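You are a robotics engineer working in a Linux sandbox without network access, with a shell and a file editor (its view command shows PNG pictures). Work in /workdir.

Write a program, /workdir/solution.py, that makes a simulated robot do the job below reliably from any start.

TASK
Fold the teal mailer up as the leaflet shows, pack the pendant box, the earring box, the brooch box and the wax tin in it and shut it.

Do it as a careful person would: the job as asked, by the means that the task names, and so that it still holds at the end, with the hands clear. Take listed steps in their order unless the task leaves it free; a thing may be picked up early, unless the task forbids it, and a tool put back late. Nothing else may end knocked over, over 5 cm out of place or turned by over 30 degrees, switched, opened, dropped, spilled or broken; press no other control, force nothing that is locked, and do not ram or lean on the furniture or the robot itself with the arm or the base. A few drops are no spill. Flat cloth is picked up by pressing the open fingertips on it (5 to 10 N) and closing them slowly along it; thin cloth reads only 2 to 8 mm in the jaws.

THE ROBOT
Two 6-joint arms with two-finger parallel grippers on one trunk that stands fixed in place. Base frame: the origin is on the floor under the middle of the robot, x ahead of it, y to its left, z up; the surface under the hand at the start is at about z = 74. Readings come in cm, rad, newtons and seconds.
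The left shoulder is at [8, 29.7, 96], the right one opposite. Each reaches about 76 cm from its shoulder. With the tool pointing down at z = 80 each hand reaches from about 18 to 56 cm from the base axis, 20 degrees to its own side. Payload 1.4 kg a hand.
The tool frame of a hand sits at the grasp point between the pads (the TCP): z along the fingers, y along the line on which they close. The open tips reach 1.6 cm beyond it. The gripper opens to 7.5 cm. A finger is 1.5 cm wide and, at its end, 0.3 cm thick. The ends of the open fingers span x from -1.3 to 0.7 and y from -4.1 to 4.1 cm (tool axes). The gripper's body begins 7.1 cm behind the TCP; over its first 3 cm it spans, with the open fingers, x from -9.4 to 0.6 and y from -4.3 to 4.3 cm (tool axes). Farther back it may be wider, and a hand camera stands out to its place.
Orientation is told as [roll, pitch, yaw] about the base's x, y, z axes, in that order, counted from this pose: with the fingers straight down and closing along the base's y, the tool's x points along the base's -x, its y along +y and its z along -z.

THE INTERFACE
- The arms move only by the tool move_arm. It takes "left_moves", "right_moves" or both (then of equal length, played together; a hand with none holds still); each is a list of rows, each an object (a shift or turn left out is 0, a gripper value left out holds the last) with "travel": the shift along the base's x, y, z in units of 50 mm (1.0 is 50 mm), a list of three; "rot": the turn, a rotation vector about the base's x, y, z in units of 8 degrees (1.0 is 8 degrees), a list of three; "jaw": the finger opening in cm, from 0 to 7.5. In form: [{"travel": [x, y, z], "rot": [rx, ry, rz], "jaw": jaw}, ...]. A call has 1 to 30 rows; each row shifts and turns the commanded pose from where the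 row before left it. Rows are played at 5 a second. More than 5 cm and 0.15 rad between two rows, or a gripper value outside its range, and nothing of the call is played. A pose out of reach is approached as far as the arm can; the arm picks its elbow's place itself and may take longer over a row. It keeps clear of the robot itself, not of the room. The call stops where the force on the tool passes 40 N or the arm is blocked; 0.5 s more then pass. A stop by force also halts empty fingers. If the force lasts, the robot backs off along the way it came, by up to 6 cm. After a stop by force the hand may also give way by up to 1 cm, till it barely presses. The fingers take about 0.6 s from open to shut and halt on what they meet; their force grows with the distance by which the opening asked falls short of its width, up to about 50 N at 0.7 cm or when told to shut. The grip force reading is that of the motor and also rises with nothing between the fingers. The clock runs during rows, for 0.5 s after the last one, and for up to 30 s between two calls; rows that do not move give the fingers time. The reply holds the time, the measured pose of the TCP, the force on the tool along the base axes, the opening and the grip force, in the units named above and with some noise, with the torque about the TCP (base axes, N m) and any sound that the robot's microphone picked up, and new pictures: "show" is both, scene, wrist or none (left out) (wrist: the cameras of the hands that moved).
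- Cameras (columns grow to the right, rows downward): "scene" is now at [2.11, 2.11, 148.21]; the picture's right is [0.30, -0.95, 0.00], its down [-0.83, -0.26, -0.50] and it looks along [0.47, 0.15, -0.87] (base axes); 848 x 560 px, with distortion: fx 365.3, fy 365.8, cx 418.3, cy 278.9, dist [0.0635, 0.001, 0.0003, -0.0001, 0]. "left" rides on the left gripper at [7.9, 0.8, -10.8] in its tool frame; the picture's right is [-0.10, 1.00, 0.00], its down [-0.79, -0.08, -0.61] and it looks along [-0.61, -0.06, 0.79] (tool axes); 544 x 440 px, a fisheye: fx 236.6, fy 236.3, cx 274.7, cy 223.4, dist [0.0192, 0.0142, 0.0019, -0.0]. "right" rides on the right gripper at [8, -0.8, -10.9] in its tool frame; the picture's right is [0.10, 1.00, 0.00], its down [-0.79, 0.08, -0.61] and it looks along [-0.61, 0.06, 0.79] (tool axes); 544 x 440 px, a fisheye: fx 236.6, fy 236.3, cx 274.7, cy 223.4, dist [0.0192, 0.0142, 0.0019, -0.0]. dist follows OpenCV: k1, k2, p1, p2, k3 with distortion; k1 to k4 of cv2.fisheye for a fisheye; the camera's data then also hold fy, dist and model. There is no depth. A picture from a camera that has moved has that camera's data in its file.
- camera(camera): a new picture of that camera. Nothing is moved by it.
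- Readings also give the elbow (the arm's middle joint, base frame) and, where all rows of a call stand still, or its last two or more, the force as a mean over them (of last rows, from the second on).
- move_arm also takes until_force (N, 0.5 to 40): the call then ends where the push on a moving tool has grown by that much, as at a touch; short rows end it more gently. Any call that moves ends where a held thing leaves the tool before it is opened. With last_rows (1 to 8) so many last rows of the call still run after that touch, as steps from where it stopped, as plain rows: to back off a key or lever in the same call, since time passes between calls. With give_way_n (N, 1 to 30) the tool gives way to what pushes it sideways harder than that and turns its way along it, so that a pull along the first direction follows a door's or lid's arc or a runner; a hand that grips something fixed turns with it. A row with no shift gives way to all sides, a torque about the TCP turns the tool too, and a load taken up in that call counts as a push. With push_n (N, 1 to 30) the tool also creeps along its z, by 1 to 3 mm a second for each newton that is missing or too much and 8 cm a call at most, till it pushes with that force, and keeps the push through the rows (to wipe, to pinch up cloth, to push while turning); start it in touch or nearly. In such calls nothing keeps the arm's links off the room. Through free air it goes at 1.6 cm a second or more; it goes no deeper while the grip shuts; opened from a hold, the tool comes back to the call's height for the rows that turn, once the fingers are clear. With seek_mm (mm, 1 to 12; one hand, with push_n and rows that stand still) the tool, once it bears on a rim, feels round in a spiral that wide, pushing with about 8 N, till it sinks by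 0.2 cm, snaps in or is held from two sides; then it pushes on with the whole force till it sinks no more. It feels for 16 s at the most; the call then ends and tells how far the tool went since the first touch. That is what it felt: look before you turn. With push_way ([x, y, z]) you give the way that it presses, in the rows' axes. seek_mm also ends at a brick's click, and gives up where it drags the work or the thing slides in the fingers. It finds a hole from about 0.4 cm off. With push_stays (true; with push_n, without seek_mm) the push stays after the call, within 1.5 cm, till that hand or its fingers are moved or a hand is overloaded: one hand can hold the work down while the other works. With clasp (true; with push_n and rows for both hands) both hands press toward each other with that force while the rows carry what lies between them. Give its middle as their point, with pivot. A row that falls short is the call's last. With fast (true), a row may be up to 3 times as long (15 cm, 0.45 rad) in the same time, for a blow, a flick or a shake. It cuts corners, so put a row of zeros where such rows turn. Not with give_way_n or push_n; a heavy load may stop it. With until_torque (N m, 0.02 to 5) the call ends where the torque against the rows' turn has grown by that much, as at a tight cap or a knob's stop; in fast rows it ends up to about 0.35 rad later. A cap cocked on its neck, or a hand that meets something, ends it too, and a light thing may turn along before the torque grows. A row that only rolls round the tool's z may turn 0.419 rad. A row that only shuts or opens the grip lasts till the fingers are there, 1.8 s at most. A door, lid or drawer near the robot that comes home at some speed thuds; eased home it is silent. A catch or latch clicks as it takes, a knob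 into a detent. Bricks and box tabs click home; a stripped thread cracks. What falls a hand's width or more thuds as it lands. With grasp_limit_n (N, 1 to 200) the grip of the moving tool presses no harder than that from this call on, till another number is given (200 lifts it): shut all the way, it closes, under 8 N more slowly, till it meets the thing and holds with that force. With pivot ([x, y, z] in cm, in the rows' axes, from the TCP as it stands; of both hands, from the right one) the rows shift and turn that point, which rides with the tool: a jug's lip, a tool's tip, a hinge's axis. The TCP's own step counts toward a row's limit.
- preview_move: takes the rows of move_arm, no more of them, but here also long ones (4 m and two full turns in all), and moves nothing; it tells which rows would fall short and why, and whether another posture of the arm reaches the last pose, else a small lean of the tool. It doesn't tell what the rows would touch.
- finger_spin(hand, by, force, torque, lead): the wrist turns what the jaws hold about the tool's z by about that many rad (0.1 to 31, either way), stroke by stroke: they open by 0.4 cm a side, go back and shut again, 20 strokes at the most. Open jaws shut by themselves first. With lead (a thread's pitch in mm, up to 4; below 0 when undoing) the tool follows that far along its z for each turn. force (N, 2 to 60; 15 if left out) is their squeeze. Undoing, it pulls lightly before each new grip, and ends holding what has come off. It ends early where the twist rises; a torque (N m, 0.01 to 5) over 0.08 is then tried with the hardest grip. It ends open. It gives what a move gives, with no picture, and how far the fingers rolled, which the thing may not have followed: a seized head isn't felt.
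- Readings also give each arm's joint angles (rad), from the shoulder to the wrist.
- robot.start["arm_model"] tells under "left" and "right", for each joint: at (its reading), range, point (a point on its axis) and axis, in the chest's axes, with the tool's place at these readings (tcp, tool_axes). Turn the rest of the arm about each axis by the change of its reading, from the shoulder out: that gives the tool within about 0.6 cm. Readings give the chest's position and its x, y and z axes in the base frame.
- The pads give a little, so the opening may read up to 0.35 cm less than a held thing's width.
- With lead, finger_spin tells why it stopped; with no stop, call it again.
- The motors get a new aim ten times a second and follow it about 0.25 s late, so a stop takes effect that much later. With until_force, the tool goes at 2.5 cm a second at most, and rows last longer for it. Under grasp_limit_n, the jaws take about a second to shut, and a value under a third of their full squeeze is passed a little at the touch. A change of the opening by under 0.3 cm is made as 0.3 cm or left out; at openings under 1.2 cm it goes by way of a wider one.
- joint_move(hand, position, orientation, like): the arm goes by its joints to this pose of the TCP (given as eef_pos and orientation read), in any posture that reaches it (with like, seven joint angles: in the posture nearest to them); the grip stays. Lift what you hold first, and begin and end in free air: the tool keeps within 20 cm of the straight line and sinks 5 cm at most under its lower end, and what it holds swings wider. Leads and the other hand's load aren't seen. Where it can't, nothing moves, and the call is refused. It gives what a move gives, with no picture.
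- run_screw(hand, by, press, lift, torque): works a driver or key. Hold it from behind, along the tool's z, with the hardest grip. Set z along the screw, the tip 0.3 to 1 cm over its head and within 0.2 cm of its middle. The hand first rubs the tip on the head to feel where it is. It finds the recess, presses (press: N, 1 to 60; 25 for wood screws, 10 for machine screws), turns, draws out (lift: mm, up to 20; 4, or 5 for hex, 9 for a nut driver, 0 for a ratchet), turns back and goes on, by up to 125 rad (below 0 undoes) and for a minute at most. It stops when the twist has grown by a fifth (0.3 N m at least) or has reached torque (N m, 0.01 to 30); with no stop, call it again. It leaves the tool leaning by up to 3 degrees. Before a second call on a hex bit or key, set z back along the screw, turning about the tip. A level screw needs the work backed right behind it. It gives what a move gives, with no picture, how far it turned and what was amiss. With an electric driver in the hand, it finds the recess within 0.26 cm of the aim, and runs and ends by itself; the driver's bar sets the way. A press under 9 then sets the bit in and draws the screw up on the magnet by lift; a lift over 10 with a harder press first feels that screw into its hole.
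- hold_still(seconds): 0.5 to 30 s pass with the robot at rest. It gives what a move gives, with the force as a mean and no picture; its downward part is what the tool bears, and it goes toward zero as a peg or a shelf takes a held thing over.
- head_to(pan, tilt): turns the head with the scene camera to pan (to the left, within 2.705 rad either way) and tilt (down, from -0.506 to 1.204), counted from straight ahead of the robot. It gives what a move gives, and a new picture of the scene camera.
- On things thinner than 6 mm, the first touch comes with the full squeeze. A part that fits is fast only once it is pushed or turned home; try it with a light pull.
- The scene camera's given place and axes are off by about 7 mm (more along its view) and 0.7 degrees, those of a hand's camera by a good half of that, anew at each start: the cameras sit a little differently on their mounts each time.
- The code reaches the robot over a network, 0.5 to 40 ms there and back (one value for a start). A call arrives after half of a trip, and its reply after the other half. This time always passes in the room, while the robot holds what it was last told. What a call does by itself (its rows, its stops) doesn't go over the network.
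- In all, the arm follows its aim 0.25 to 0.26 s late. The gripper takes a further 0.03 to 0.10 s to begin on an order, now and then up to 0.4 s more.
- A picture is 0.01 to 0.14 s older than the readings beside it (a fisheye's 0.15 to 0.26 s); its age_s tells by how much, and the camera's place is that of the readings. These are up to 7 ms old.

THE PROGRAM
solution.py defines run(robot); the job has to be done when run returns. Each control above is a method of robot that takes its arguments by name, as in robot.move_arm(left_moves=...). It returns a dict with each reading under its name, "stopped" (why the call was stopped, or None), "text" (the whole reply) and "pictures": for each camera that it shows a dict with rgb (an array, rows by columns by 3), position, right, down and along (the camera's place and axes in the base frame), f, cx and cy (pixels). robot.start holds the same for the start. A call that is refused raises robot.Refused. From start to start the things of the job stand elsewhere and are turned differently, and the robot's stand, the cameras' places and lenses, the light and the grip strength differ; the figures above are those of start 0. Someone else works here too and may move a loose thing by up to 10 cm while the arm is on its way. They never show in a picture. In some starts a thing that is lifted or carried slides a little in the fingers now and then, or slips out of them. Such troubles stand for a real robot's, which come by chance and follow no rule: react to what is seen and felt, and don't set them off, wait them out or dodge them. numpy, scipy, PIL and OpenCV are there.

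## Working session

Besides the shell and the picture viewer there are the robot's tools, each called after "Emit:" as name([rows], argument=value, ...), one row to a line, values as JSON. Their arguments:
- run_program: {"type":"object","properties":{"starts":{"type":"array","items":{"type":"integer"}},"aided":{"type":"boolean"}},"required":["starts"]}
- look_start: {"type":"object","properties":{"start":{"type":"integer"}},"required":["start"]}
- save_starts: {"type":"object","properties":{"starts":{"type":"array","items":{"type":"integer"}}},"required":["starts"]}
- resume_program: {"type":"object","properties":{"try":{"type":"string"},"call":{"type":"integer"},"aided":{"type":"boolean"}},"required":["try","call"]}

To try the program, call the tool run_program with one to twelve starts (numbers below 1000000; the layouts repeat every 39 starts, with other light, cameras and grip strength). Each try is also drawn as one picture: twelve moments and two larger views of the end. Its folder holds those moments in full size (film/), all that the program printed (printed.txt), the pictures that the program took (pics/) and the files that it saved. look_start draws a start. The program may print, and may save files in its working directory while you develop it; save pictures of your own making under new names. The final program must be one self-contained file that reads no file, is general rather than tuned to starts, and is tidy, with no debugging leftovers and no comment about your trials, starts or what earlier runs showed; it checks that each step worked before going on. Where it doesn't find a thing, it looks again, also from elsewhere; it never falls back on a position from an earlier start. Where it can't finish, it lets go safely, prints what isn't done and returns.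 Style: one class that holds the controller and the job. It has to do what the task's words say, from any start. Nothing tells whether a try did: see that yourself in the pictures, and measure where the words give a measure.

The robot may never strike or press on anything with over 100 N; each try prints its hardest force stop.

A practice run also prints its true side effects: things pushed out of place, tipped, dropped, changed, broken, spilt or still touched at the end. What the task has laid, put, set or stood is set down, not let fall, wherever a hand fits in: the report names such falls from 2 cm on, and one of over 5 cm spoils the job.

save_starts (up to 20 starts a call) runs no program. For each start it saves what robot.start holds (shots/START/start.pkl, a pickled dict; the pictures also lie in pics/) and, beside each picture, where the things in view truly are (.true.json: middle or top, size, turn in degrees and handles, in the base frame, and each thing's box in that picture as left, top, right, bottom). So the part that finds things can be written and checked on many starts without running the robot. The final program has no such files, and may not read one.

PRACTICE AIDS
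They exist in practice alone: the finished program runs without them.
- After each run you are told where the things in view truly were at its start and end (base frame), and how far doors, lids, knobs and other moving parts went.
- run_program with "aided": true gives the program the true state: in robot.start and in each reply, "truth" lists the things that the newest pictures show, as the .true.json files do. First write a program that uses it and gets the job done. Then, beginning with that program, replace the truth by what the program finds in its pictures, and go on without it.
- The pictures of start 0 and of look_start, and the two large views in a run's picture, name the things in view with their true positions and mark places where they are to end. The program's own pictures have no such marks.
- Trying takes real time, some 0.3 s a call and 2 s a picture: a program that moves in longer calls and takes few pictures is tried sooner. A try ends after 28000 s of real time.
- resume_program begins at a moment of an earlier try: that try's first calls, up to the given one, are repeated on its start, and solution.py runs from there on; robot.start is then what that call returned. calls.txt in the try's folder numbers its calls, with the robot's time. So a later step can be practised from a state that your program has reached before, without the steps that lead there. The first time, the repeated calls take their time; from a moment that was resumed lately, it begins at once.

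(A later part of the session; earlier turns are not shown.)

```bash
cd /workdir/dev; cat p5_move.py p6_fold.py
```

```text
    # ---- shifting the mailer ----

    def obstacles(self, but=None):
        """Points on the leaflet, on a wall at the table's ends and on the things that lie about."""
        points = [self.leaflet + [0, 0, z] for z in range(0, 21, 3)]
        points += [grid(np.arange(15, 80, 2), self.table[1:], z).reshape(-1, 3) for z in range(0, 31, 3)]
        for name, spot in self.things.items():
            if name != but:
                corners = outline(name, spot, THINGS[name][2])
                points += [corners + (np.roll(corners, 1, 0) - corners) * k for k in (0, 0.25, 0.5, 0.75)]
        return np.vstack(points)

    def raised(self, place):
        """Points on the edges of the card that stand off the table."""
        card = card_points(self.angles, place)
        return card[card[:, 2] > TABLE + 0.6]

    def can_reach(self, hand, pose, obstacles, margin=1.2, bend=0.55):
        """Whether a hand gets into a pose, clear of obstacles and with its elbow still bent that far."""
        if (np.linalg.norm(pose[0] - 20 * pose[1][:, 2] - self.arm[hand]['point'][1]) > 58
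                or grazes(pose, obstacles, margin) or grazes(pose, PLATE, margin + 0.6)):
            return False
        q, spare = self.inverse(hand, *pose[:2])
        return spare > 0.06 and q[2] > bend

    def is_doubted(self, spot, within):
        return any(np.hypot(*(doubted[:2] - spot[:2])) < within for doubted in self.doubted)

    def pushes(self, goal):
        """Pushes at the card's edges, the most useful first: the fingertip's way, and where the mailer ends."""
        def room(at, turn):
            x, y = ((card[::3, :2] - middle) @ rz(turn)[:2, :2].T + at).T
            return min(1.5, foot.query(np.c_[x, y])[0].min(), (np.minimum(self.beyond(y - 1), self.beyond(y + 1)) - x).min())

        card = card_points(self.angles, (0, 0, 0)) - [0, 0, TABLE]
        middle = card[:, :2].mean(0)
        radius = 0.9 * np.sqrt(((card[:, :2] - middle)**2).sum(1).mean())
        low = EDGE_CUT & (card[:, 2] < 0.5)
        rim, outward = card[low, :2], EDGE_NORMAL[low, :2]
        roomy = cKDTree(card[:, :2]).query(rim + 1.2 * outward)[0] > 1.1
        beside = [cKDTree(rim).query(rim + side * outward[:, ::-1] * [1, -1])[0] < 0.3 for side in (-1, 1)]
        foot = cKDTree(np.unique(self.obstacles()[:, :2], axis=0))
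        start, target = (rz(place[2])[:2, :2] @ middle + place[:2] for place in (self.place, goal))
        first, options = room(start, self.place[2]), []
        for (point, normal), slant in product(zip(*(a[roomy & beside[0] & beside[1]][::3] for a in (rim, outward))), (-12, 0, 12)):
            force, arm = -rz(slant)[:2, :2] @ normal, point - middle
            rate = np.degrees(arm[0] * force[1] - arm[1] * force[0]) / radius**2
            at, turn, crowding = start, self.place[2], 0
            way = [at + rz(turn)[:2, :2] @ (arm + k * normal) for k in (1.2, 0.3)]
            for _ in range(min(14, int(45 / (0.7 * abs(rate) + 1e-3)))):
                at, turn = at + 0.7 * rz(turn + 0.35 * rate)[:2, :2] @ force, turn + 0.7 * rate
                axes, free = rz(turn)[:2, :2], room(at, turn)
                way, crowding = way + [at + axes @ (arm + 0.3 * normal)], max(crowding, first - free)
                miss = np.hypot(np.linalg.norm(at - target), radius * np.radians(wrap(turn - goal[2])))
                if (min(way[0][0], way[-1][0]) > max(self.table[0] + 1, 21) and at[0] > min(self.table[0] + 8, start[0])
                        and not self.is_doubted(way[0], 0.6)):
                    options.append((miss + 4 * crowding - free, np.array(way), np.r_[at - axes @ middle, turn]))
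        return [option[1:] for option in sorted(options, key=lambda option: option[0])]

    def pusher(self, way, end):
        """A hand and its poses for drawing a fingertip along a way on the table, or None.

        The fingers trail the wrist, since a fingertip that points ahead jams on the table.
        """
        obstacles, raised = self.obstacles(), (self.raised(self.place), self.raised(end))
        heading = np.r_[way[-1] - way[1], 0] / np.linalg.norm(way[-1] - way[1])
        for hand in sorted(SIDE, key=lambda hand: -SIDE[hand] * way[:, 1].mean()):
            away = np.r_[way.mean(0) - self.arm[hand]['point'][0][:2], 0]
            bearing = np.degrees(np.arctan2(away[1], away[0]))
            for back, turn in product((0, 15, 28, 38), (0, 35, -35)):
                tilt = 12 * heading - back * away / np.linalg.norm(away)
                axes = spin(np.radians(np.cross([0, 0, 1], tilt))) @ rz(bearing + turn) @ DOWN
                poses = [(np.r_[point, TABLE - 0.05] - axes @ lowest(axes), axes, 0, FREE) for point in way]
                if (tilt @ heading > 6 and np.linalg.norm(tilt) < 42 and not any(grazes(poses[k], raised[k], 1.5) for k in (0, -1))
                        and all(self.can_reach(hand, poses[k], obstacles) for k in (0, -1))):
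                    return hand, poses
        return None

    def shove(self):
        """Gives the mailer one push toward its place."""
        for way, end in self.pushes(self.goal())[:600]:
            if (found := self.pusher(way, end)):
                hand, poses = found
                self.doubted = self.doubted[-1:] + [way[0]]
                self.travel(hand, (poses[0][0] + [0, 0, 1], *poses[0][1:]), 8)
                self.follow(hand, poses + [(poses[-2][0] + [0, 0, 1], *poses[-1][1:])], 0.7)
                self.place = end
                return
        raise Trouble('no hand reaches an edge to push at')

    def on_front(self, hand, jaw=0, tip=0, down=0):
        """The pose with the jaws on the standing front wall, with the mailer's other side tipped up by that angle."""
        wall, pivot = self.angles['front'], np.array([0, 20, 0])
        point, axes = np.array([-5.15 - 3.2 * cos(wall), 3.4, 0.15 + 3.2 * sin(wall)]), ry(wall - 90) @ lean(28, 0, -90)
        return self.to_base(hand, pivot + rx(-tip) @ (point - pivot), rx(-tip) @ axes, jaw, [0, 0, -down], [0.7, 0, 1.6])

    def hold_front(self, hand):
        self.travel(hand, self.on_front(hand, 3), 9)
        self.follow(hand, [self.on_front(hand)] * 6, grasp_limit_n=30)

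    def drag(self):
        """Takes the mailer by its front wall and draws it onto the bench."""
        hand = 'left' if self.place[1] > 0 else 'right'
        self.hold_front(hand)
        self.place = BENCH.copy()
        self.follow(hand, [self.on_front(hand)], 0.6)

    def stage(self):
        """The lid's angle at this stage, and how near to the robot the mailer may lie for its next fold."""
        back = self.angles['back']
        back, nearest = (0, 29) if back < 30 else (38, 34) if back < 62 else (75, 40.5)
        return back, max(nearest, min(self.table[0] + 8, 40.6))

    def clearance(self, points):
        return (self.beyond(points[:, 1]) - points[:, 0]).min()

    def lid_room(self, place):
        """For each hand, how far it stays from the leaflet when it gets behind the lid. 3 is plenty."""
        back = self.stage()[0]
        rot, origin = frame(place)
        sweep = np.array([[24 - back / 20 if back < 62 else 0, v, 0] for v in range(12, 31, 2)])
        return {hand: min(3, self.clearance(sweep * [1, side, 1] @ rot.T + origin)) for hand, side in SIDE.items()}

    def goal(self):
        """The place nearest to the bench where the mailer and a hand behind it keep clear of the leaflet."""
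        back, nearest = self.stage()
        places = product(np.arange(nearest + 1.5, 42.1 if back else 41.1, 0.5), (-1, 0, 1), (-3, 0, 3))
        for place in sorted(places, key=lambda place: np.linalg.norm((place - BENCH) * [1, 1.5, 0.6])):
            if min(max(self.lid_room(place).values()), self.clearance(card_points({'back': back}, place))) > 2:
                return np.array(place, float)
        return np.array([nearest + 1.2, 0, 0])

    def lies_well(self):
        x, y, turn = self.place
        nearest = self.stage()[1]
        farthest = BENCH[0] + 1.5 if max(self.lid_room(self.place).values()) > 0.8 else nearest + 1.8
        slack = 1.5 if self.angles['front'] > 60 else 2.4
        return nearest < x < farthest and abs(y) < slack and abs(wrap(turn)) < 2.6 * slack

    # ---- folding ----

    def prise(self, hand):
        """Bends a wing of the flat lid up, so that a finger fits under it.

        One fingertip stands on the lid and the other on the table beyond the wing. The jaws nip the
        wing's edge and go on closing, while the hand rocks over the standing finger.
        """
        def rock(angle, gap, reach, jaw, height=CARD - 0.05, down=0, inward=0):
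            return self.to_base(hand, [16.3, 12.13 - reach, height], rx(angle) @ lean(0, 35), jaw,
                                [0, -inward, -down], [0.7, -gap / 2, 1.6])

        def standing(push):
            return rock(start, 6.8, 6.3, 6.8, down=push)

        start, wing, self.prised = -5.5, 4.5, hand
        self.travel(hand, rock(start, 6.8, 6.3, 6.8, 1.6), 4)
        push = self.bear(hand, standing, 22)
        axis = rz(self.place[2])[:, 0] * SIDE[hand]
        while start < 1.5 and axis @ self.reading[f'{hand}_wrist_torque'] > 0.3:        # all the load is on the outer finger
            start, push = start + 1, push + 1.5 + (22 - self.reading[f'{hand}_force'][2]) / 2
            self.follow(hand, [standing(push)])
        start += (0, -1.5, 1)[self.round % 3]
        self.follow(hand, [rock(start, 6.1, 6.2, wing - 0.3, down=push + 1, inward=4)], 0.5, grasp_limit_n=7.5)
        gap, poses = max(wing + 0.5, self.reading[f'{hand}_finger_gap'] - 0.6), []
        for angle in np.linspace(start + 2.5, 24, 4):
            reach = wing + gap * cos(angle) - np.sqrt(wing**2 - (gap * sin(angle))**2)
            poses.append(rock(angle, gap, reach, None, down=push + 1, inward=4))
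        self.follow(hand, poses, 0.45)
        self.wait(0.5)
        self.angles[f'{hand} wing'] = 14 if self.reading[f'{hand}_finger_gap'] > wing else 5
        self.follow(hand, [rock(24, gap, reach, gap + 1.2, 0.6), rock(12, gap, reach, gap + 1.2, 2.5)], grasp_limit_n=200)

    def sweep(self, hand, behind, angles, finger=TIP, step=1.2):
        """Pushes a panel round its crease; behind gives the hand's stop for each angle."""
        self.stroke(hand, [behind(angle) for angle in angles], step, finger)

    def raise_back(self, hand, start, far, rest):
        """Gets behind the lid, under its raised wing at first, and folds the back wall over that far, to stay at rest."""
        def behind(angle, v=None):
            v = v or np.interp(angle, [0, 10, 25], [8.7, 8.4, 6.5])
            flat = lean(np.interp(angle, [0, 15, 60, 120, 160], [65, 78, 78, 68, 55]), np.interp(angle, [0, 60, 140], [22, 16, 5]))
            axes = flat @ rz(np.interp(angle, [0, 20, 140], [0, 12, 100]))
            return [5.15 + 11.5 * cos(angle) + 0.15 * sin(angle), v, 0.25 + 11.5 * sin(angle)], axes

        finger = np.array([0.6, 3.75, 1.6])
        if far < 90:
            self.hold_down(OTHER[hand], 0, 6, lean(35, 0, -90), 20)
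        else:
            self.hold_down(OTHER[hand], -2, 11, lean(40, 10), 21)
        self.reach(hand, *behind(start, 13.2), 7.5, 4, finger)
        way = [angle for angle in (5, 10, 17, 25, 40, 55, 70, 80, 95, 110, 125, 140, 148) if start < angle < far]
        self.sweep(hand, behind, [start, *way, far], finger)
        self.wait(5)
        self.sweep(hand, behind, np.linspace(far, rest - 8, 6), finger, 1.5)
        self.angles['back'] = rest
        self.stroke(hand, [behind(rest - 8, 15)], 2, finger)

    def raise_front(self, hand):
        """Gets under the front wall while the other hand tips the mailer back, and folds it far over, so that it stays upright."""
        def tipping(angle):
            angle = self.angles['back'] - angle
            return [5.15 + 14.5 * cos(angle) - 0.4 * sin(angle), 4.5, 0.15 + 14.5 * sin(angle)], lean(30, 15, -90)

        def pressed(angle, force=3.3):
            reach = np.interp(angle, [0, 40, 90], [4.7, 4.5, 4.2])
            along, across = np.array([-cos(angle), 0, sin(angle)]), np.array([sin(angle), 0, cos(angle)])
            late = np.interp(angle, [20, 120], [0, 1])
            return ([-5.15, -2.5, 0.15] + reach * along - 0.3 * across, lean(12 + 10 * late, 29 + 19 * late, -90 - 15 * late),
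                    0, force * across * np.interp(angle, [8, 30, 135, 145], [0, 1, 1, 1.8]))

        other, under = OTHER[hand], ([-8.7, -2.5, 0.7], pressed(55)[1])
        self.reach(hand, [-12, -2.5, 1], pressed(0)[1], 0, 4)
        if self.angles['front'] < 25:
            self.reach(other, *tipping(-14), 0, 12)
            self.sweep(other, tipping, [-5, 4, 13, 22], step=0.6)
            self.stroke(hand, [under], 0.7)
        self.hold_down(other, 0.9, 2.8, lean(43, 8, -90), 23)
        self.stroke(hand, [under], 0.7)
        self.sweep(hand, pressed, [45, 65, 80, 95, 110, 125, 135, 145], step=0.8)
        self.wait(5)
        self.sweep(hand, lambda angle: pressed(angle, 0), [130, 110, 90, 70], step=1.2)
        self.angles['front'] = 78
        self.stroke(hand, [(pressed(70)[0] + [-1, 0, 3], pressed(70)[1])], 2)

    def fold_ear(self, hand, wall):
        """Folds an ear far in, so that it stays inside the side wall. A low push spares the wall's own crease."""
        ear, sign = f'{hand} {wall} ear', 1 if wall == 'back' else -1
        rot, shift = fold(self.angles)[wall]

        def pressed(angle, force=1.1, reach=None):
            reach = reach or np.interp(angle, [0, 60], [4.0, 3.7])
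            along, across = np.array([0, cos(angle), sin(angle)]), np.array([0, -sin(angle), cos(angle)])
            late = np.interp(angle, [30, 120], [0, 1])
            axes = lean(45, 27 - 10 * late, -108 - 12 * late) if wall == 'back' else lean(42, 0, -90 + 20 * late)
            low = np.interp(angle, [-25, 0, 60, 135], [2.6, 1.8, 1.6, 1.0])
            return (rot @ ([sign * (5.15 + low), 8.5, 0.15] + reach * along - 0.3 * across) + shift, axes,
                    0, force * rot @ across * np.interp(angle, [0, 20], [0, 1]))

        self.hold_down(OTHER[hand], -0.3, 3, lean(42, 4, -90), 20, 9)
        self.reach(hand, *pressed(-15, 0, 7.5)[:3], 7)
        self.sweep(hand, pressed, [-25, 0, 20, 40, 60, 80, 100, 120, 134], step=0.8)
        self.wait(5)
        self.sweep(hand, lambda angle: pressed(angle, 0), [120, 100, 65])
        self.angles[ear] = 80
        self.stroke(hand, [(pressed(65)[0] + [0, 4, 2], pressed(65)[1])], 2)

    def hold_ears(self, hand):
        """Pins the mailer by the two ears of one side. Gives the poses that draw them together, which stands their walls up."""
        def pressing(push, way=1.0):
            point = [way * (back - front) / 2, 9.2, 4.35 + 0.85 * way]
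            return self.to_base(hand, point, rz(-3) @ lean(45, 0, 90), 2.2 + way * (2.8 + front + back),
                                [0, 0, -push], [-1.3, 0, 0.5])

        front, back = (np.clip(5 * cos(self.angles[wall]) - 1.2, 0, 1.1) for wall in ('front', 'back'))
        tcp, *rest = pressing(0)
        self.travel(hand, (tcp + [0, 0, 1.2], *rest), 8)
        push = self.bear(hand, pressing, 18)
        return [pressing(push, way) for way in np.repeat([0.8, 0.6, 0.4, 0.2, 0], 2)]

    def stands(self, hand):
        """Whether a side wall stands, with its inner wall rolled in."""
        outer, top, inner = (self.angles[f'{hand} {name}'] for name in ('outer', 'top', 'inner'))
        return outer > 78 and outer + top + inner > 240

    def hold_for_side(self, hand):
        """Holds the mailer with the other hand: by that hand's side wall if it stands, else on the floor."""
        if self.stands(OTHER[hand]):
            self.hold_side(OTHER[hand])
        else:
            self.hold_down(OTHER[hand], 0, 3.5, lean(40, 4, -90), 20, 9)

    def lift_side(self, hand):
        """Gets under a side wall while the other hand tips the mailer, and stands it up, so that it stays half raised."""
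        def stop(v, z, out=40, force=0.0, ahead=30):
            return [-0.7, v, z], lean(out, ahead), 0, [0, -force, 0]

        other = OTHER[hand]
        self.hold_front(other)
        self.reach(hand, *stop(22, 0.9, ahead=15)[:3], 7)
        self.follow(other, [self.on_front(other, tip=5)], 0.4)
        self.stroke(hand, [stop(21, 0.7, ahead=15), stop(19.1, 0.7, ahead=15)], 0.8)
        self.follow(other, [self.on_front(other), self.on_front(other, down=6)], 0.4)
        self.stroke(hand, [stop(19.0, 1.8, 42, 0.2, 15), stop(18.3, 4.0, 44, 0.4, 20), stop(16.5, 6.5, 44, 0.5),
                           stop(14, 8.5, 42, 0.5), stop(11, 9.6, 40, 0.5), stop(8, 9.7, 35, 0.5)], 0.8)
        self.wait(3)
        self.stroke(hand, [stop(12, 9.6), stop(16, 8.5), stop(18, 9.5)], 1.5)
        self.angles.update({f'{hand} outer': 45, f'{hand} inner': 8})

    def crease_side(self, hand):
        """Breaks the crease at the outer wall's top, which the narrow strip beside it would otherwise leave straight."""
        def clamped(outer, inner, jaw=0, spare=0.35, force=0):
            along = np.array([0, cos(outer), sin(outer)])
            point = [-1.5, 8.83, 0.15] + 5.31 * along + spare * np.array([0, cos(inner), sin(inner)])
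            return point, lean(90 - inner, 28), jaw, -force * along

        finger, outer = np.array([0.7, 0, 1.6]), self.angles[f'{hand} outer']
        inner = outer + self.angles[f'{hand} top'] + self.angles[f'{hand} inner']
        self.hold_for_side(hand)
        self.reach(hand, *clamped(outer, inner, 4, 7.5)[:3], 11, finger)
        self.stroke(hand, [clamped(outer, (outer + inner) / 2, 4)], 1.0, finger)
        self.stroke(hand, [clamped(outer, outer + 3)] * 2, 1, finger, grasp_limit_n=30)
        for stage in ((36, 70), (25, 95), (14, 115)):
            self.stroke(hand, [clamped(*stage, force=1.5)], 0.5, finger)
        self.wait(5)
        self.stroke(hand, [clamped(30, 115), clamped(45, 115), clamped(58, 112)], 0.5, finger)
        self.wait(2)
        self.stroke(hand, [clamped(45, 103), clamped(33, 95), clamped(33, 95, 2.5), clamped(33, 95, 2.5), clamped(33, 97, 2.5, 7.5)],
                    1.0, finger, grasp_limit_n=200)
        self.angles.update({f'{hand} outer': 36, f'{hand} top': 48, f'{hand} inner': 10})

    def roll_side(self, hand):
        """One finger stands the outer wall up and backs it, while the other rolls the inner wall in until its tab clicks."""
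        def backed(outer, out, gap, force, reach=4.3, down=0, jaw=None):
            along, across = np.array([0, cos(outer), sin(outer)]), np.array([0, -sin(outer), cos(outer)])
            return self.to_base(hand, [-0.9, 8.83, 0.15] + reach * along - 0.15 * across, lean(out, 33),
                                gap if jaw is None else jaw, force * across - [0, 0, down], [0.7, gap / 2, 1.6])

        clicks = self.clicks
        self.pressed.discard(hand)
        draw = self.hold_side(OTHER[hand]) if self.stands(OTHER[hand]) else self.hold_ears(OTHER[hand])
        self.travel(hand, backed(14, 55, 7.5, 0, 7.5), 11)
        self.follow(hand, [backed(20, 55, 7.5, 0, 4.6)], 1)
        self.follow(hand, [backed(outer, 55 + outer / 18, 7.5, np.interp(outer, [30, 87], [0, 1.4])) for outer in (30, 45, 60, 75, 87)], 0.6)
        self.angles[f'{hand} outer'] = 87
        self.follow(hand, [backed(87, 60, gap, 1.4) for gap in (7, 6.5, 6, 5.5)], 0.3)
        self.follow(hand, [backed(87, 45, 5.5, 1.2), backed(87, 33, 5.2, 1)], 0.3)
        self.angles.update({f'{hand} top': 60, f'{hand} inner': 15})
        if draw:
            self.follow(OTHER[hand], draw)
            self.angles.update(front=90, back=90)
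        self.follow(hand, [backed(87, *stop) for stop in ((22, 4.9, 0.8, 4.2, 1), (12, 4.6, 0.6, 4.0, 2), (3, 4.5, 0.5, 3.0, 3), (3, 4.4, 0.5, 2.0, 3),
                                                         (3, 4.2, 0.5, 1.0, 3), (3, 3.9, 0.5, 0.5, 3))], 0.3)
        self.follow(hand, [backed(90, 1, gap, 0.8, 0.6, 0, 0) for gap in (3, 2.2, 1.5, 1, 1, 1, 1, 1)], 0.5, grasp_limit_n=25)
        self.angles.update({f'{hand} {name}': 90 for name in ('outer', 'top', 'inner', 'front ear', 'back ear')})
        self.seat_tab(hand, clicks)

    def astride(self, hand, height, jaw, down=0, ahead=33, u=-0.9):
        """The pose with the jaws on both faces of a side wall."""
        return self.to_base(hand, [u, 8.5, height], lean(0, ahead), jaw, [0, 0, -down], [0.7, 0, 1.6])

    def seat_tab(self, hand, clicks):
        """The tab still rides on the floor: grips the wall and draws it down into its slot, lower down if need be."""
        self.follow(hand, [self.astride(hand, 1, 1.4)] * 3, grasp_limit_n=200)
        for height, grip in ((4.2, 13), (3.2, 15), (2.2, 15)):
            self.follow(hand, [self.astride(hand, height, 1.4)] * 2, 0.6, grasp_limit_n=200)
            self.follow(hand, [self.astride(hand, height, 0)] * 6, grasp_limit_n=grip)
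            if height > 4:
                self.let_go(OTHER[hand], 3)
                self.park(OTHER[hand])
            for down in (7, 10, 13, 16, 19):
                self.follow(hand, [self.astride(hand, height - down / 40, 0, down)] * 2)
                if self.clicks > clicks:
                    return
            self.follow(hand, [self.astride(hand, height - 0.4, 0)] + [self.astride(hand, height - 0.4, 1.4)] * 3, grasp_limit_n=200)
        self.let_go(hand, 7.5)

    def press_ridge(self, hand, u=-1.6, out=35):
        """Presses a side wall's tab right home, or pins the mailer, with the fingers' slanted edges across that wall's ridge."""
        def pressing(push):
            return self.to_base(hand, [u, 8.3, 5.7], rz(-5) @ lean(out, 0, 90), 3, [0, 0, -push], [-1.3, 0, 0.5])

        tcp, *rest = pressing(0)
        self.travel(hand, (tcp + [0, 0, 1.2], *rest), 8)
        self.bear(hand, pressing, 20)
        self.pressed.add(hand)

    def hold_side(self, hand):
        """Holds the mailer by a finished side wall."""
        self.travel(hand, self.astride(hand, 3.1, 3.5, 0, 45, -1.7), 8)
        self.follow(hand, [self.astride(hand, 3.1, 0, down, 45, -1.7) for down in (0, 0, 0, 0, 0, 0, 6)], grasp_limit_n=30)
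```

```bash
cd /workdir/dev; cat p7_pack.py p8_shut.py p9_main.py; cat devtail.py e1.py mk.sh mkr.sh lg.sh tr.sh
```

```text
    # ---- moving the things ----

    @staticmethod
    def span(name, turn):
        """A thing's width between jaws that head that far off its long side."""
        length, width, _ = THINGS[name]
        return length if abs(sin(turn)) > 0.7 else width

    @staticmethod
    def clasp(spot, grip, height, jaw=None):
        """The pose with the jaws across a thing at a spot, with that thing so far off the table.

        A grip is the hand's heading from the thing's long side, its pitch, and how far the fingertips stay before the middle.
        """
        turn, pitch, before = grip
        rot, origin = frame(np.add(spot, [0, 0, turn]))
        axes = rot @ lean(0, pitch)
        return origin + rot @ [-before, 0, height + 0.4] - axes @ lowest(axes), axes, jaw, FREE

    def can_grip(self, hand, name, spot, grip, bend=0.55):
        obstacles = np.vstack([self.obstacles(name), self.raised(self.place)])
        return all(self.can_reach(hand, self.clasp(spot, grip, height, self.span(name, grip[0]) + 2), obstacles, 0.6, bend)
                   for height in (0, 3))

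    def packing_grip(self, name, spot):
        """The hand and the grip with which a thing can go from a spot straight into its slot, or None."""
        hand = 'left' if spot[1] > 0 else 'right'
        for turn in np.array([0, -30, 30]) - spot[2] if name == 'wax tin' else (90, -90):
            grip = (turn, *SLOTS[name][2:])
            if cos(spot[2] + turn) > 0.5 and self.can_grip(hand, name, spot, grip):
                return hand, grip
        return None

    def elbow_room(self):
        """The outline of the table's part that the mailer and the hands still need."""
        goal = self.goal()
        way = wrap(goal - self.place)
        points = [card_points(self.angles, self.place + k * way) for k in np.linspace(0, 1, 6)]
        wide = 18 if all(map(self.stands, SIDE)) else 23
        points += [grid(x + np.array([-8, 8]), y + np.array([-wide, wide])).reshape(-1, 3) for x, y, _ in (goal, BENCH)]
        return cv2.convexHull(np.vstack(points)[:, :2].astype(np.float32))

    def is_ready(self, name, spot, room, margin=3.0):
        """Whether a thing at a spot is out of the way, and handy for packing."""
        return (spot[0] < 55 and cv2.pointPolygonTest(room, tuple(map(float, spot[:2])), True) < -margin
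                and self.packing_grip(name, spot) is not None)

    def free_spots(self, name, hand):
        """Spots on the hand's side where a thing would be ready, and would leave the others so; the handiest first."""
        room, was = self.elbow_room(), self.things[name]
        others = [other for other, spot in self.things.items() if other != name and self.is_ready(other, spot, room)]
        best = (BENCH[0] + 2.5 * SLOTS[name][0], 31)
        for x, y in sorted(product(range(28, 54, 2), range(27, 47, 2)), key=lambda point: np.hypot(*np.subtract(point, best))):
            spot = np.array([x, y * SIDE[hand], 90.0])
            if x > self.table[0] + 4.5 and all(np.hypot(*(spot - at)[:2]) > 8.5 for other, at in self.things.items() if other != name):
                self.things[name] = spot
                fits = self.is_ready(name, spot, room, 5) and all(self.is_ready(other, self.things[other], room) for other in others)
                self.things[name] = was
                if fits:
                    yield spot

    def pick(self, hand, name, grip):
        """Looks at a thing from close by, takes it and lifts it a little."""
        was, width = self.things[name], self.span(name, grip[0])
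        over = self.above(hand, *self.clasp(was, grip, 0)[:2], 8)[0]
        self.travel(hand, (*over[:2], min(7.5, width + 2.2), FREE), 8)
        self.wait(0.5)
        spot = self.find_thing(self.snap(hand), name, was, 3)
        if spot is None or np.hypot(*(spot - was)[:2]) > 1.5:
            if not self.is_doubted(was, 1):
                self.doubted.append(was)
                raise Trouble(f'the {name} is not where it was')
            spot = was.copy()
        spot[2] = was[2] if name == 'wax tin' else was[2] + (spot[2] - was[2] + 45) % 90 - 45
        self.follow(hand, [self.clasp(spot, grip, 3)], 1.5)
        self.follow(hand, [self.clasp(spot, grip, 0)], 0.8)
        self.follow(hand, [self.clasp(spot, grip, 0, 0)] * 6, grasp_limit_n=18)
        if abs(self.reading[f'{hand}_finger_gap'] - width) > 0.7:
            raise Trouble(f'the jaws missed the {name}')
        self.load = hand, self.clasp(spot, grip, 0)
        self.follow(hand, [self.clasp(spot, grip, 3.3)])

    def set_down(self, hand, name, spot, grip, floor=0.0):
        self.follow(hand, [self.clasp(spot, grip, floor - 0.05)], 0.8)
        self.load, self.things[name] = None, spot
        jaw = self.reading[f'{hand}_finger_gap'] + 0.9
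        self.follow(hand, [self.clasp(spot, grip, floor, jaw)] * 3 + [self.clasp(spot, grip, 3)], 1.2, grasp_limit_n=200)

    def is_open(self, start, goal):
        """Whether a thing can be carried low from one spot to another, past the mailer's walls."""
        walls = self.raised(self.place)
        gaps = cKDTree(walls[walls[:, 2] > TABLE + 2, :2]).query(np.linspace(start, goal, 20)[:, :2])[0]
        return gaps.min() > min(gaps[0], 7) - 0.3

    def ways_aside(self, name):
        """Hands and grips that can take a thing to a spot where it is ready for packing, and those spots."""
        spot = self.things[name]
        for hand in sorted(SIDE, key=lambda hand: -SIDE[hand] * spot[1]):
            away = spot[:2] - self.arm[hand]['point'][0][:2]
            ahead = np.degrees(np.arctan2(away[1], away[0])) - spot[2]
            turns = (ahead + np.array([0, -30, 30, -60, 60, -90, 90]) if name == 'wax tin'
                     else sorted((0, 90, 180, 270), key=lambda turn: -cos(turn - ahead)))
            short = 0.3 if name == 'wax tin' else 1.2       # a round thing is squeezed out of jaws that stay short of its middle
            choices = product(((0.9, 0), (0.7, 0.75 * short), (0.5, short), (0.33, short)), (0, -10, 10, -20, 20), turns, (20, 30, 10, 38, 0, 44, 48, 51, -15, -30))
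            grips = list(islice((grip for (bend, before), twist, turn, pitch in choices
                                 if self.can_grip(hand, name, spot, grip := (turn + twist, pitch, before), bend)), 6))
            goals = islice((goal for goal in self.free_spots(name, hand) if self.is_open(spot, goal)), 6)
            for goal, grip, swing in product(goals, grips, (0, -35, 35, 180, 145, 215)):
                goal = np.r_[goal[:2], swing - grip[0] if name == 'wax tin' else swing + 90]
                if (abs(wrap(goal[2] - spot[2])) < 140 and abs(wrap(goal[2] + grip[0])) < 95
                        and self.packing_grip(name, goal) and self.can_grip(hand, name, goal, grip)):
                    yield name, hand, grip, goal

    def set_aside(self, name, hand, grip, goal):
        self.pick(hand, name, grip)
        self.follow(hand, [self.clasp(goal, grip, 3.3)], 2)
        self.set_down(hand, name, goal, grip)

    def pack(self, name):
        """Carries a thing over the side wall and sets it down in its slot."""
        if not self.packing_grip(name, self.things[name]):
            raise Trouble(f'no hand gets at the {name}')
        hand, grip = self.packing_grip(name, self.things[name])
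        self.pick(hand, name, grip)
        u, v = SLOTS[name][:2]
        rot, origin = frame(self.place)
        gate, over, slot = (np.r_[(origin + rot @ [*point, 0])[:2], self.place[2] - grip[0]]
                            for point in ((-3, 20 * SIDE[hand]), (u - 0.6, v), (u, v)))
        self.follow(hand, [self.clasp(at, grip, height) for at, height in ((gate, 3.3), (gate, 8), (over, 8), (slot, 4))], 2)
        self.set_down(hand, name, slot, grip, CARD)
        self.follow(hand, [self.clasp(over, grip, 7), self.clasp(gate, grip, 7)], 2)

    # ---- shutting ----

    def fold_wing(self, hand):
        """Folds a wing of the lid far in, so that it will enter the side wall. A low push spares the lid's own crease."""
        def pressed(angle, force=(0, 0, 0), reach=3.1):
            along, across = np.array([0, cos(angle), sin(angle)]), np.array([0, -sin(angle), cos(angle)])
            late = np.interp(angle, [30, 120], [0, 1])
            return (rot @ ([14 + 0.9 * late, 7.72, 0.15] + reach * along - 0.3 * across) + shift,
                    lean(55 - 5 * late, 10 + 14 * late, 75 - 20 * late), 0, force)

        rot, shift = fold(self.angles)['lid']
        self.hold_side(OTHER[hand])
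        self.reach(hand, *pressed(-15, reach=7.5)[:3], 9)
        self.sweep(hand, pressed, [-25, 0], step=0.8)
        push = np.zeros(3)
        for angle in (15, 28, 40, 50, 62, 76, 92, 110):     # the soft wrist falls behind, and has to catch up as it goes
            self.stroke(hand, [pressed(angle, push)], 0.8)
            push = np.clip(push + 2.5 * (pressed(angle)[0] - self.where(hand)), -6, 6)
        self.stroke(hand, [pressed(130, push / 2), pressed(155, [1, -0.6, 0])], 0.8)
        self.wait(5)
        self.sweep(hand, pressed, [120, 100, 65])
        self.angles[f'{hand} wing'] = 85
        self.stroke(hand, [(pressed(65)[0] + [0, 5, 1], pressed(65)[1])], 2)

    def bend_tuck(self, hand):
        """Clamps the tuck flap and turns it forward on the upright lid."""
        def clamped(angle, jaw=0, down=0, spare=1.7, lid=0):
            along = np.array([-sin(lid), 0, cos(lid)])
            point = [5.15, 1, 5.46] + 9.96 * along + spare * np.array([-sin(angle), 0, cos(angle)])
            return point, ry(-angle) @ lean(30, 0, -90), jaw, -down * along

        lid = self.angles['lid'] + self.angles['back'] - 90
        self.press_ridge(OTHER[hand], -2.6, 47)
        self.reach(hand, *clamped(lid + 10, 5, 0, 6.5, lid)[:3], 22)
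        self.stroke(hand, [clamped(lid + 5, 5, lid=lid)], 1.2)
        self.stroke(hand, [clamped(lid + 5, lid=lid)] * 6, grasp_limit_n=25)
        self.sweep(hand, lambda angle: clamped(angle, 0, 3, lid=-angle / 20), [20, 40, 60, 80])
        self.wait(4)
        self.sweep(hand, clamped, [65, 48])
        self.stroke(hand, [clamped(48, 3)] * 3 + [clamped(48, 3, 0, 6.5)], 1.5, grasp_limit_n=200)
        self.angles['tuck'] = 45

    def close_lid(self, hand):
        """Pinches the corner between the lid and the tuck flap, and brings the flap in behind the front wall.

        A blunt corner would slip out of the jaws and take the mailer with it, so they squeeze it to a sharp one.
        """
        def cornered(lid, pitch, depth=2.0, gap=2.1, down=0, behind=0):
            along, across = np.array([-sin(lid), 0, cos(lid)]), np.array([-cos(lid), 0, -sin(lid)])
            point = [5.15, 2, 5.46] + (9.96 - depth) * along - (0.15 + behind) * across
            return self.to_base(hand, point, ry(-pitch) @ lean(30, 0, -90), gap, [0, 0, -down], [0.7, gap / 2, 1.6])

        start = self.angles['lid']
        pitch = 3 + 0.75 * start
        if start < 15:
            self.press_ridge(OTHER[hand], -2.6, 47)
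        self.travel(hand, cornered(start, pitch, -4.5, 3.4, behind=1.2), 22)
        for depth in (-2, -1, 0, 1, 2):
            self.follow(hand, [cornered(start, pitch, depth, 3.4, np.interp(depth, [-2, 0], [0, 2.5]), 1.2)], 0.6)
        self.follow(hand, [cornered(start, pitch, 2, 2.7, 3, 0.5)] * 2 + [cornered(start + 3, pitch, down=3)] * 3)
        self.park(OTHER[hand])
        for lid in (15, 30, 45, 58, 65, 72):
            if lid > start + 3:
                self.angles.update(lid=lid, tuck=90)
                self.follow(hand, [cornered(lid, 0.8 * lid, down=2)], 0.7)
        for stop in ((73, 50, 1.8, 2.5), (74, 35, 1.6, 2.8), (75, 15, 1.6, 3.2), (76, 15, 1.6, 5)):
            self.follow(hand, [cornered(*stop, down=1.5)], 0.7)
        for lid, down in ((82, 2), (90, 3), (92, 6)):
            self.angles['lid'] = lid
            self.follow(hand, [cornered(lid, 12, 1.6, 5, down)], 0.5)
        self.wait(30)

    def press_lid(self, hand):
        """Holds the lid down until its crease has settled, since only friction keeps it shut."""
        def pressing(lid, down):
            point = [5.15 - 8.3 * sin(lid) + 0.15 * cos(lid), 1, 5.46 + 8.3 * cos(lid) + 0.15 * sin(lid)]
            return point, lean(20, 10, -90), 0, [0, 0, -down]

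        self.reach(hand, *pressing(self.angles['lid'] - 15, 0)[:3], 12)
        self.stroke(hand, [pressing(85, 1), pressing(91, 5)], 0.5)
        self.angles.update(lid=90, tuck=90)
        self.wait(30)

    # ---- the job ----

    def steps(self):
        """The steps in their order: what is to be done, whether it is, how often it may be tried, and how."""
        angles = self.angles
        if not self.packed:
            yield 'find the things', len(self.things) == len(THINGS), 6, self.search
            room = self.elbow_room()
            astray = [name for name, spot in self.things.items() if not (self.inside(spot) or self.is_ready(name, spot, room))]
            move = next((move for name in astray for move in self.ways_aside(name)), None)
            yield 'lay the things ready', move is None, 16, lambda: self.set_aside(*move)
        if angles['front'] < 60:
            yield 'push the mailer into place', self.lies_well(), 60, self.shove
        lifter = max(SIDE, key=self.lid_room(self.place).get)
        if angles['back'] < 12:
            lifter = self.prised or lifter
            prised = angles[f'{lifter} wing'] > 8 and self.tries['prise up a wing'] > self.tries['lift the lid']
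            yield 'prise up a wing', prised, 8, lambda: self.prise(lifter)
        start = max(0, angles['back'] - 14)
        yield 'lift the lid', angles['back'] > 30, 5, lambda: self.raise_back(lifter, start, 86, 44)
        yield 'raise the back wall', angles['back'] > 62, 4, lambda: self.raise_back(lifter, start, 154, 78)
        upright = 62 if self.tries['raise the front wall'] > 2 or self.tries['fold the left back ear in'] else 74
        yield 'raise the front wall', angles['front'] > upright, 6, lambda: self.raise_front('left')
        if angles['lid'] < 25:
            yield 'draw the mailer into place', self.lies_well(), 25, self.drag
        for hand, wall in product(SIDE, ('back', 'front')):
            ear = f'{hand} {wall} ear'
            yield f'fold the {ear} in', self.stands(hand) or angles[ear] > 68, 7, lambda: self.fold_ear(hand, wall)
        for hand in self.prised, OTHER[self.prised]:    # once the back wall is upright, the bent wing is in its side's way
            yield f'lift the {hand} wall', angles[f'{hand} outer'] > 27, 4, lambda: self.lift_side(hand)
            yield f'crease the {hand} wall', angles[f'{hand} top'] + angles[f'{hand} inner'] > 40, 4, lambda: self.crease_side(hand)
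            yield f'roll the {hand} wall in', self.stands(hand), 5, lambda: self.roll_side(hand)
            yield f'press the {hand} tab home', hand in self.pressed, 4, lambda: self.press_ridge(hand)
        self.boxed, angles['front'], angles['back'] = True, 90, 90
        if not self.packed:
            for name in SLOTS:
                yield f'pack the {name}', self.inside(self.things[name]), 5, lambda: self.pack(name)
            self.packed = True
        if angles['lid'] < 25:
            for hand in SIDE:
                yield f'fold the {hand} wing in', angles[f'{hand} wing'] > 75, 5, lambda: self.fold_wing(hand)
            yield 'bend the tuck flap', angles['tuck'] > 35, 4, lambda: self.bend_tuck('left')
        yield 'shut the lid', angles['lid'] > 65, 4, lambda: self.close_lid('left')
        yield 'press the lid down', angles['back'] + angles['lid'] > 177, 4, lambda: self.press_lid('left')

    def withdraw(self):
        """Puts back what is still carried, lets go and parks the hands."""
        for _ in range(3):
            try:
                if self.load:
                    self.travel(*self.load, 7)
                    self.load = None
                for hand in self.mover, OTHER[self.mover]:
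                    self.park(hand)
                return
            except Trouble:
                continue
        raise Trouble('the hands cannot get clear')

    def set_up(self):
        """Finds the flat mailer, the flaws of the arms and the cameras, and the free part of the table."""
        for pan, tilt in ((0, 1.05), (0, 1.05), (0.25, 0.95), (-0.25, 0.95)):
            self.reading = self.robot.head_to(pan=pan, tilt=tilt)
            self.withdraw()
            if self.calibrate():
                self.survey(self.snap())
                return self.look()
        raise Trouble('it is not in sight')

    def attempt(self, what, action):
        """Tries a step once, and looks at what has come of it."""
        self.round = self.tries[what]
        self.tries[what] += 1
        try:
            action()
        except Trouble as trouble:
            print(f'While trying to {what}: {trouble}.')
        self.withdraw()
        self.look()

    def run(self):
        what = 'find the flat mailer'
        try:
            if self.table is None:
                self.set_up()
            while step := next((step for step in self.steps() if not step[1]), None):
                what, _, limit, action = step
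                if self.tries[what] >= limit:
                    raise Trouble(f'{limit} tries have failed')
                self.attempt(what, action)
        except Trouble as trouble:
            print(f'Not done: {what}, and all that follows it ({trouble}).')
            with suppress(Trouble):
                self.withdraw()
        else:
            print('The mailer is folded, packed and shut.')


def run(robot):
    Job(robot).run()

import pickle, time, traceback
np.set_printoptions(precision=2, suppress=True, linewidth=200)
SHORT={'front wall':'front','back wall':'back','lid':'lid','tuck flap':'tuck'}
for _h in SIDE:
    for _a,_b in (('front ear',)*2,('back ear',)*2,('outer wall','outer'),('wall top','top'),('inner wall','inner'),('lid wing','wing')): SHORT[f'{_h} {_a}']=f'{_h} {_b}'
LOGF=open('log.txt','w',buffering=1)
TRF=open('trace.txt','w',buffering=1)
def trace(*a): print(*a,file=TRF)
def log(*a): print(*a,file=LOGF); trace(*a)
short=lambda k:k.replace('left ','L').replace('right ','R').replace(' ear','E')
class Spy:
    def __init__(s,rb): s.rb=rb; s.start=rb.start; s.Refused=rb.Refused; s.n=0; s.T={}; s.fresh=set(); s.see(rb.start)
    def see(s,r):
        if 'truth' in r:
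            s.fresh=set()
            for t in r['truth']:
                k=t['name'].replace('teal mailer ',''); k=SHORT.get(k,k); s.T[k]=t; s.fresh.add(k)
            if 'back' not in s.fresh and {'lid','teal mailer'}<=s.fresh:
                m=s.T['teal mailer']; d=rz(-m['yaw']-90)@np.subtract(s.T['lid']['centre'],m['centre']); l=s.T['lid']['now']
                s.T['back']=dict(now=round(np.degrees(np.arctan2(d[2],d[0]-5.15)-np.arctan2(4.98*sin(l),5.32+4.98*cos(l))),1),fake=1); s.fresh.add('back')
            ears=[s.T[k]['centre'][2]-74.15 for k in('left front ear','right front ear') if k in s.fresh]
            if 'front' not in s.fresh and ears and max(ears)<2.3:
                s.T['front']=dict(now=round(np.degrees(np.arcsin(max(ears)/2.75)),1),fake=1); s.fresh.add('front')
    def __getattr__(s,k):
        f=getattr(s.rb,k)
        def g(**kw):
            r=f(**kw); s.n+=1; s.see(r)
            ex=[l[:150] for l in r['text'].split('\n') if l and not l.startswith(('stops so far','t:','left_','right_','chest','head','left joints','right joints'))] if k!='camera' else []
            if ex or r['stopped']:
                st=[x.name for x in traceback.extract_stack() if x.name not in('g','play','follow','stroke','<lambda>','attempt','run')]
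                log(f'  [{s.n}]',st[-1],*(ex or [r['stopped']]),r['left_force'],r['right_force'])
            return r
        return g
class Dev(Job):
    trust=False; trace=False; stop_at=None; traced=()
    def __init__(s,robot,state=None):
        spy=Spy(robot); Job.__init__(s,spy); s.k=0; s.last={}
        if state:
            d=pickle.load(open('/workdir/runs/'+state+'.pkl','rb')); spy.n=d.pop('n'); spy.T.update(d.pop('T',{})); s.__dict__.update(d)
            for h in SIDE:
                was=s.read_pose(h); keep=s.reading; s.reading=robot.start; now=s.read_pose(h); s.reading=keep
                if np.linalg.norm(now[0]-was[0])>.3: log('aim shifted',h,(now[0]-was[0]).round(1)); s.aim[h]=(s.aim[h][0]+now[0]-was[0],now[1]@was[1].T@s.aim[h][1])
            s.reading=robot.start
    def state(s):
        d={k:v for k,v in s.__dict__.items() if k not in('robot','fit','pics','union','trust','trace','traced','stop_at') and not callable(v)}; d['n']=s.robot.n; d['T']=dict(s.robot.T)
        d['reading']={k:v for k,v in s.reading.items() if k not in('pictures','truth')}; return d
    def save(s,name): pickle.dump(s.state(),open(name+'.pkl','wb'))
    def A(s,*names):
        T=s.robot.T; return ' '.join(f"{short(k)}={T[k]['now']}" for k in names if k in s.robot.fresh)
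    def tplace(s,fresh=None):
        T=s.robot.T; fresh=fresh or s.robot.fresh; m=T['teal mailer']; ang={k:T[k]['now'] for k in PANELS if k in T and 'now' in T[k]}; poses=fold(ang)
        A=[[0,0]];B=[m['centre'][:2]]
        C={'front':(-7.82,0),'back':(7.81,0),'lid':(15.45,0),'tuck':(22.76,0),**{f'{h} {n}':(u,v*g) for h,g in SIDE.items() for n,u,v in(('outer',0,11.48),('top',0,14.47),('inner',0,17.4))}}
        for k,c in C.items():
            if k in fresh and 'fake' not in T[k] and PANELS[k][0] in fresh|{'floor'}: A.append((poses[k][0]@[*c,.15]+poses[k][1])[:2]); B.append(T[k]['centre'][:2])
        A=np.array(A);B=np.array(B); a=A-A.mean(0); b=B-B.mean(0)
        yaw=np.degrees(np.arctan2((a[:,0]*b[:,1]-a[:,1]*b[:,0]).sum(),(a*b).sum())) if len(A)>2 else m['yaw']+90
        return np.r_[m['centre'][:2],yaw]
    def note(s,h):
        names=[x.name for x in traceback.extract_stack()]
        if s.trace==2 and 'park' not in names: s.robot.camera(camera='scene'); fresh=s.robot.fresh
        else: fresh=set()
        if 'park' in names and 'let_go' not in names: return
        T=s.robot.T; seen=s.__dict__.setdefault('seen',{})
        ch=[k for k in PANELS if k in fresh and 'now' in T[k] and abs(T[k]['now']-seen.get(k,0))>1.5]
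        for k in ch: seen[k]=T[k]['now']
        pl=()
        if 'teal mailer' in T:
            m=T['teal mailer']; pl=(*m['centre'][:2],m['yaw']+90); old=s.__dict__.get('pl',(0,0,0)); pl=s.__dict__.update(pl=pl) or pl if np.abs(np.subtract(pl,old)*[1,1,.15]).max()>.25 else ()
        st=[x for x in traceback.extract_stack() if x.name not in('note','play','follow','stroke','sweep','reach')][-1]
        V=lambda a,n=1:','.join(f'{x:.{n}f}' for x in a); o=OTHER[h]; q=s.true_pose(h,s.joints[h]); t=s.hand_pose(h); lag=np.diag([1,SIDE[h],1])@rz(-s.place[2])@(t[0]+t[1]@TIP-q[0]-q[1]@TIP)
        trace(f" {s.robot.n} {st.name[:6]} {h[0]} {V(s.where(h))} e{V(lag)} g{s.reading[h+'_finger_gap']:.1f}/{s.reading[h+'_gripper_force']:.0f} F{V(s.reading[h+'_force'],0)}"+(f" o {V(s.where(o))} F{V(s.reading[o+'_force'],0)}" if s.push[o].any() else ''),s.A(*ch),*pl)
    def snap(s,cam='scene'):
        p=Job.snap(s,cam); s.__dict__.setdefault('pics',[]).append(p); s.__dict__.setdefault('union',set()).update(s.robot.fresh); s.pics=s.pics[-3:]
        return p
    def pack_pics(s,pics): return [{k:(cv2.imencode('.png',v)[1] if k=='rgb' else v) for k,v in p.items() if k not in('teal','wood','card','balanced')} for p in pics]
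    def find_thing(s,p,name,near=(50,0),within=70):
        r=Job.find_thing(s,p,name,near,within)
        if within<10:
            t=s.robot.T.get(name); tr=None if t is None else np.r_[t['centre'][:2],t['yaw']]+s.off
            pickle.dump(dict(s.state(),pics=s.pack_pics([p]),name=name,near=near,got=r,true=tr),open(f'pick{s.k:02}.pkl','wb'))
            log('  wrist',name,'was',near.round(1),'got',r if r is None else r.round(1),'true',tr if tr is None else tr.round(1))
        return r
    def look(s):
        s.union=set(); before=s.state(); before.update(place=s.place.copy(),angles=dict(s.angles),backdrop=dict(s.backdrop)); t=time.process_time(); err=None
        if s.trust==2:
            s.wait(0.5); [s.evidence(s.snap(c)) for c in('scene',*SIDE)]; s.misfit=0
        else:
            try: Job.look(s)
            except Trouble as e: err=e
        T=s.robot.T; U=s.union; tr={k:T[k]['now'] for k in CREASES if k in U}; tp=None; o=''
        if 'teal mailer' in U:
            tp=s.tplace(U)
            if 'off' not in s.__dict__: s.off=wrap(s.place-tp)
            tp=tp+s.off; o=f' err {wrap(s.place-tp).round(1)}'
        things={k:np.r_[T[k]['centre'][:2],T[k]['yaw']]+s.off for k in THINGS if k in U}
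        rec=dict(before,pics=s.pack_pics(s.pics),true_angles=tr,true_place=tp,true_things=things,T=dict(T),got=(s.place.copy(),dict(s.angles),dict(s.things)))
        pickle.dump(rec,open(f'rec{s.k:02}.pkl','wb'))
        ch=[k for k in CREASES if abs(tr.get(k,s.angles[k])-s.last.get(k,0))>2.5]
        for k in ch: s.last[k]=tr.get(k,s.angles[k])
        o+=' | '+' '.join(f'{short(k)}={s.last[k]:.0f}'+'?'*(k not in tr) for k in ch)
        if s.trust!=2:
            bad=[f'{short(k)} {s.angles[k]:.0f}/{tr[k]:.0f}' for k in tr if abs(tr[k]-s.angles[k])>5]
            if not s.packed:
                bad+=[f'{k[:4]} none' for k in THINGS if k not in s.things]
                bad+=[f'{k[:4]} {d.round(1)}' for k in things if k in s.things for d in [np.r_[(s.things[k]-things[k])[:2],((s.things[k]-things[k])[2]+90)%180-90 if k!='wax tin' else 0]] if (np.abs(d)>[.6,.6,8]).any()]
            if bad: o+=' | BAD '+', '.join(bad)
            o+=f' | fit {s.misfit:.3f} cpu {time.process_time()-t:.0f}'+(' FAILED' if err else '')
        if s.trust:
            s.place=tp; s.angles={**(before['angles'] if s.trust==2 else s.angles),**tr}; s.things.update(things)
        elif err: raise err
        s.save(f's{s.k:02}')
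        log(f'   [{s.robot.n}] t{s.reading["t"]:.0f} P{s.place.round(1)}'+o)
    def attempt(s,what,action):
        if s.stop_at and (s.k>=s.stop_at if isinstance(s.stop_at,int) else s.stop_at in what): raise Trouble('stop here')
        s.k+=1; log(f'{s.k} {what}'+f' #{s.tries[what]}'*(s.tries[what]>0))
        def act():
            try: action()
            except Trouble as e:
                log('  TROUBLE',str(e)[:110],' > '.join(f'{x.name}:{x.lineno}' for x in traceback.extract_tb(e.__traceback__)[2:5])); raise
        s.trace=1+any(k in what for k in s.traced); Job.attempt(s,what,act)
    def play(s,paths,**o):
        try: Job.play(s,paths,**o)
        finally:
            if s.trace and s.place is not None: s.note(next(iter(paths)))

def guarded(f):
    def run(robot):
        try: f(robot)
        except Trouble as e:
            tb=traceback.extract_tb(e.__traceback__); print('TROUBLE',str(e)[:90],' > '.join(f'{x.name}:{x.lineno}' for x in tb[1:]))
    return run
def run(robot):
    j=Dev(robot); j.trust=0; j.traced=('front wall','ear in','lift the left','lift the right','crease','roll','wing in','tuck','shut'); j.run()
#!/bin/sh
cd /workdir/dev; cat p[0-9]_*.py > job.py; (cat job.py devtail.py $1; echo; echo "run=guarded(run)") > ../solution.py; python -c "compile(open('/workdir/solution.py').read(),'s','exec')"
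#!/bin/bash
# ./mkr.sh 067_start17/s26 [extra python]
cat > e2.py <<EOF
def run(robot):
    j=Dev(robot,'$1'); j.trust=0; j.traced=(); ${2:-pass}; j.run()
EOF
./mk.sh e2.py
#!/bin/bash
# compact log:  ./lg.sh 073_start56 [from]
python - "$@" <<'P'
import sys,re
L=open(f'/workdir/runs/{sys.argv[1]}/log.txt').read(); a=int(sys.argv[2]) if len(sys.argv)>2 else 0; b=int(sys.argv[3]) if len(sys.argv)>3 else 999
for blk in re.split(r'\n(?=\d+ [a-z])',L):
    k=re.match(r'\d+',blk); k=int(k[0]) if k else 0
    if not a<=k<=b: continue
    s=' '.join(blk.split()); s=re.sub(r',? (pend|earr|broo|wax) +\[[^\]]*\]','',s); s=re.sub(r'\| BAD \|','|',s); s=re.sub(r' cpu \d+| t\d+|the |mailer into place|\|','',s); s=re.sub(r'seat_tab heard: click \[.*?\] \[.*?\]','click',s)
    s=re.sub(r'err \[[^\]]*\] ','',s) if '-e' not in sys.argv else s
    print(re.sub(r' +',' ',s.replace('[ ','['))[:260])
P
#!/bin/bash
# ./tr.sh run from [to]
python - "$@" <<'P'
import sys,re
L=open(f'/workdir/runs/{sys.argv[1]}/trace.txt').read(); a=int(sys.argv[2]) if len(sys.argv)>2 else 0; b=int(sys.argv[3]) if len(sys.argv)>3 else (a or 999)
for blk in re.split(r'\n(?=\d+ [a-z])',L):
    k=re.match(r'\d+',blk); k=int(k[0]) if k else 0
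    if a<=k<=b:
        for l in blk.split('\n'):
            l=re.sub(r' +',' ',l).replace('-0.0','0').replace('.0,',',').replace('-0,','0,'); l=re.sub(r'g0.0/\d+ ','',l); l=re.sub(r' cpu \d+|err \[[^\]]*\] ','',l); l=re.sub(r'=(-?\d+)\.\d',r'=\1',l); print(l[:135])
P
```

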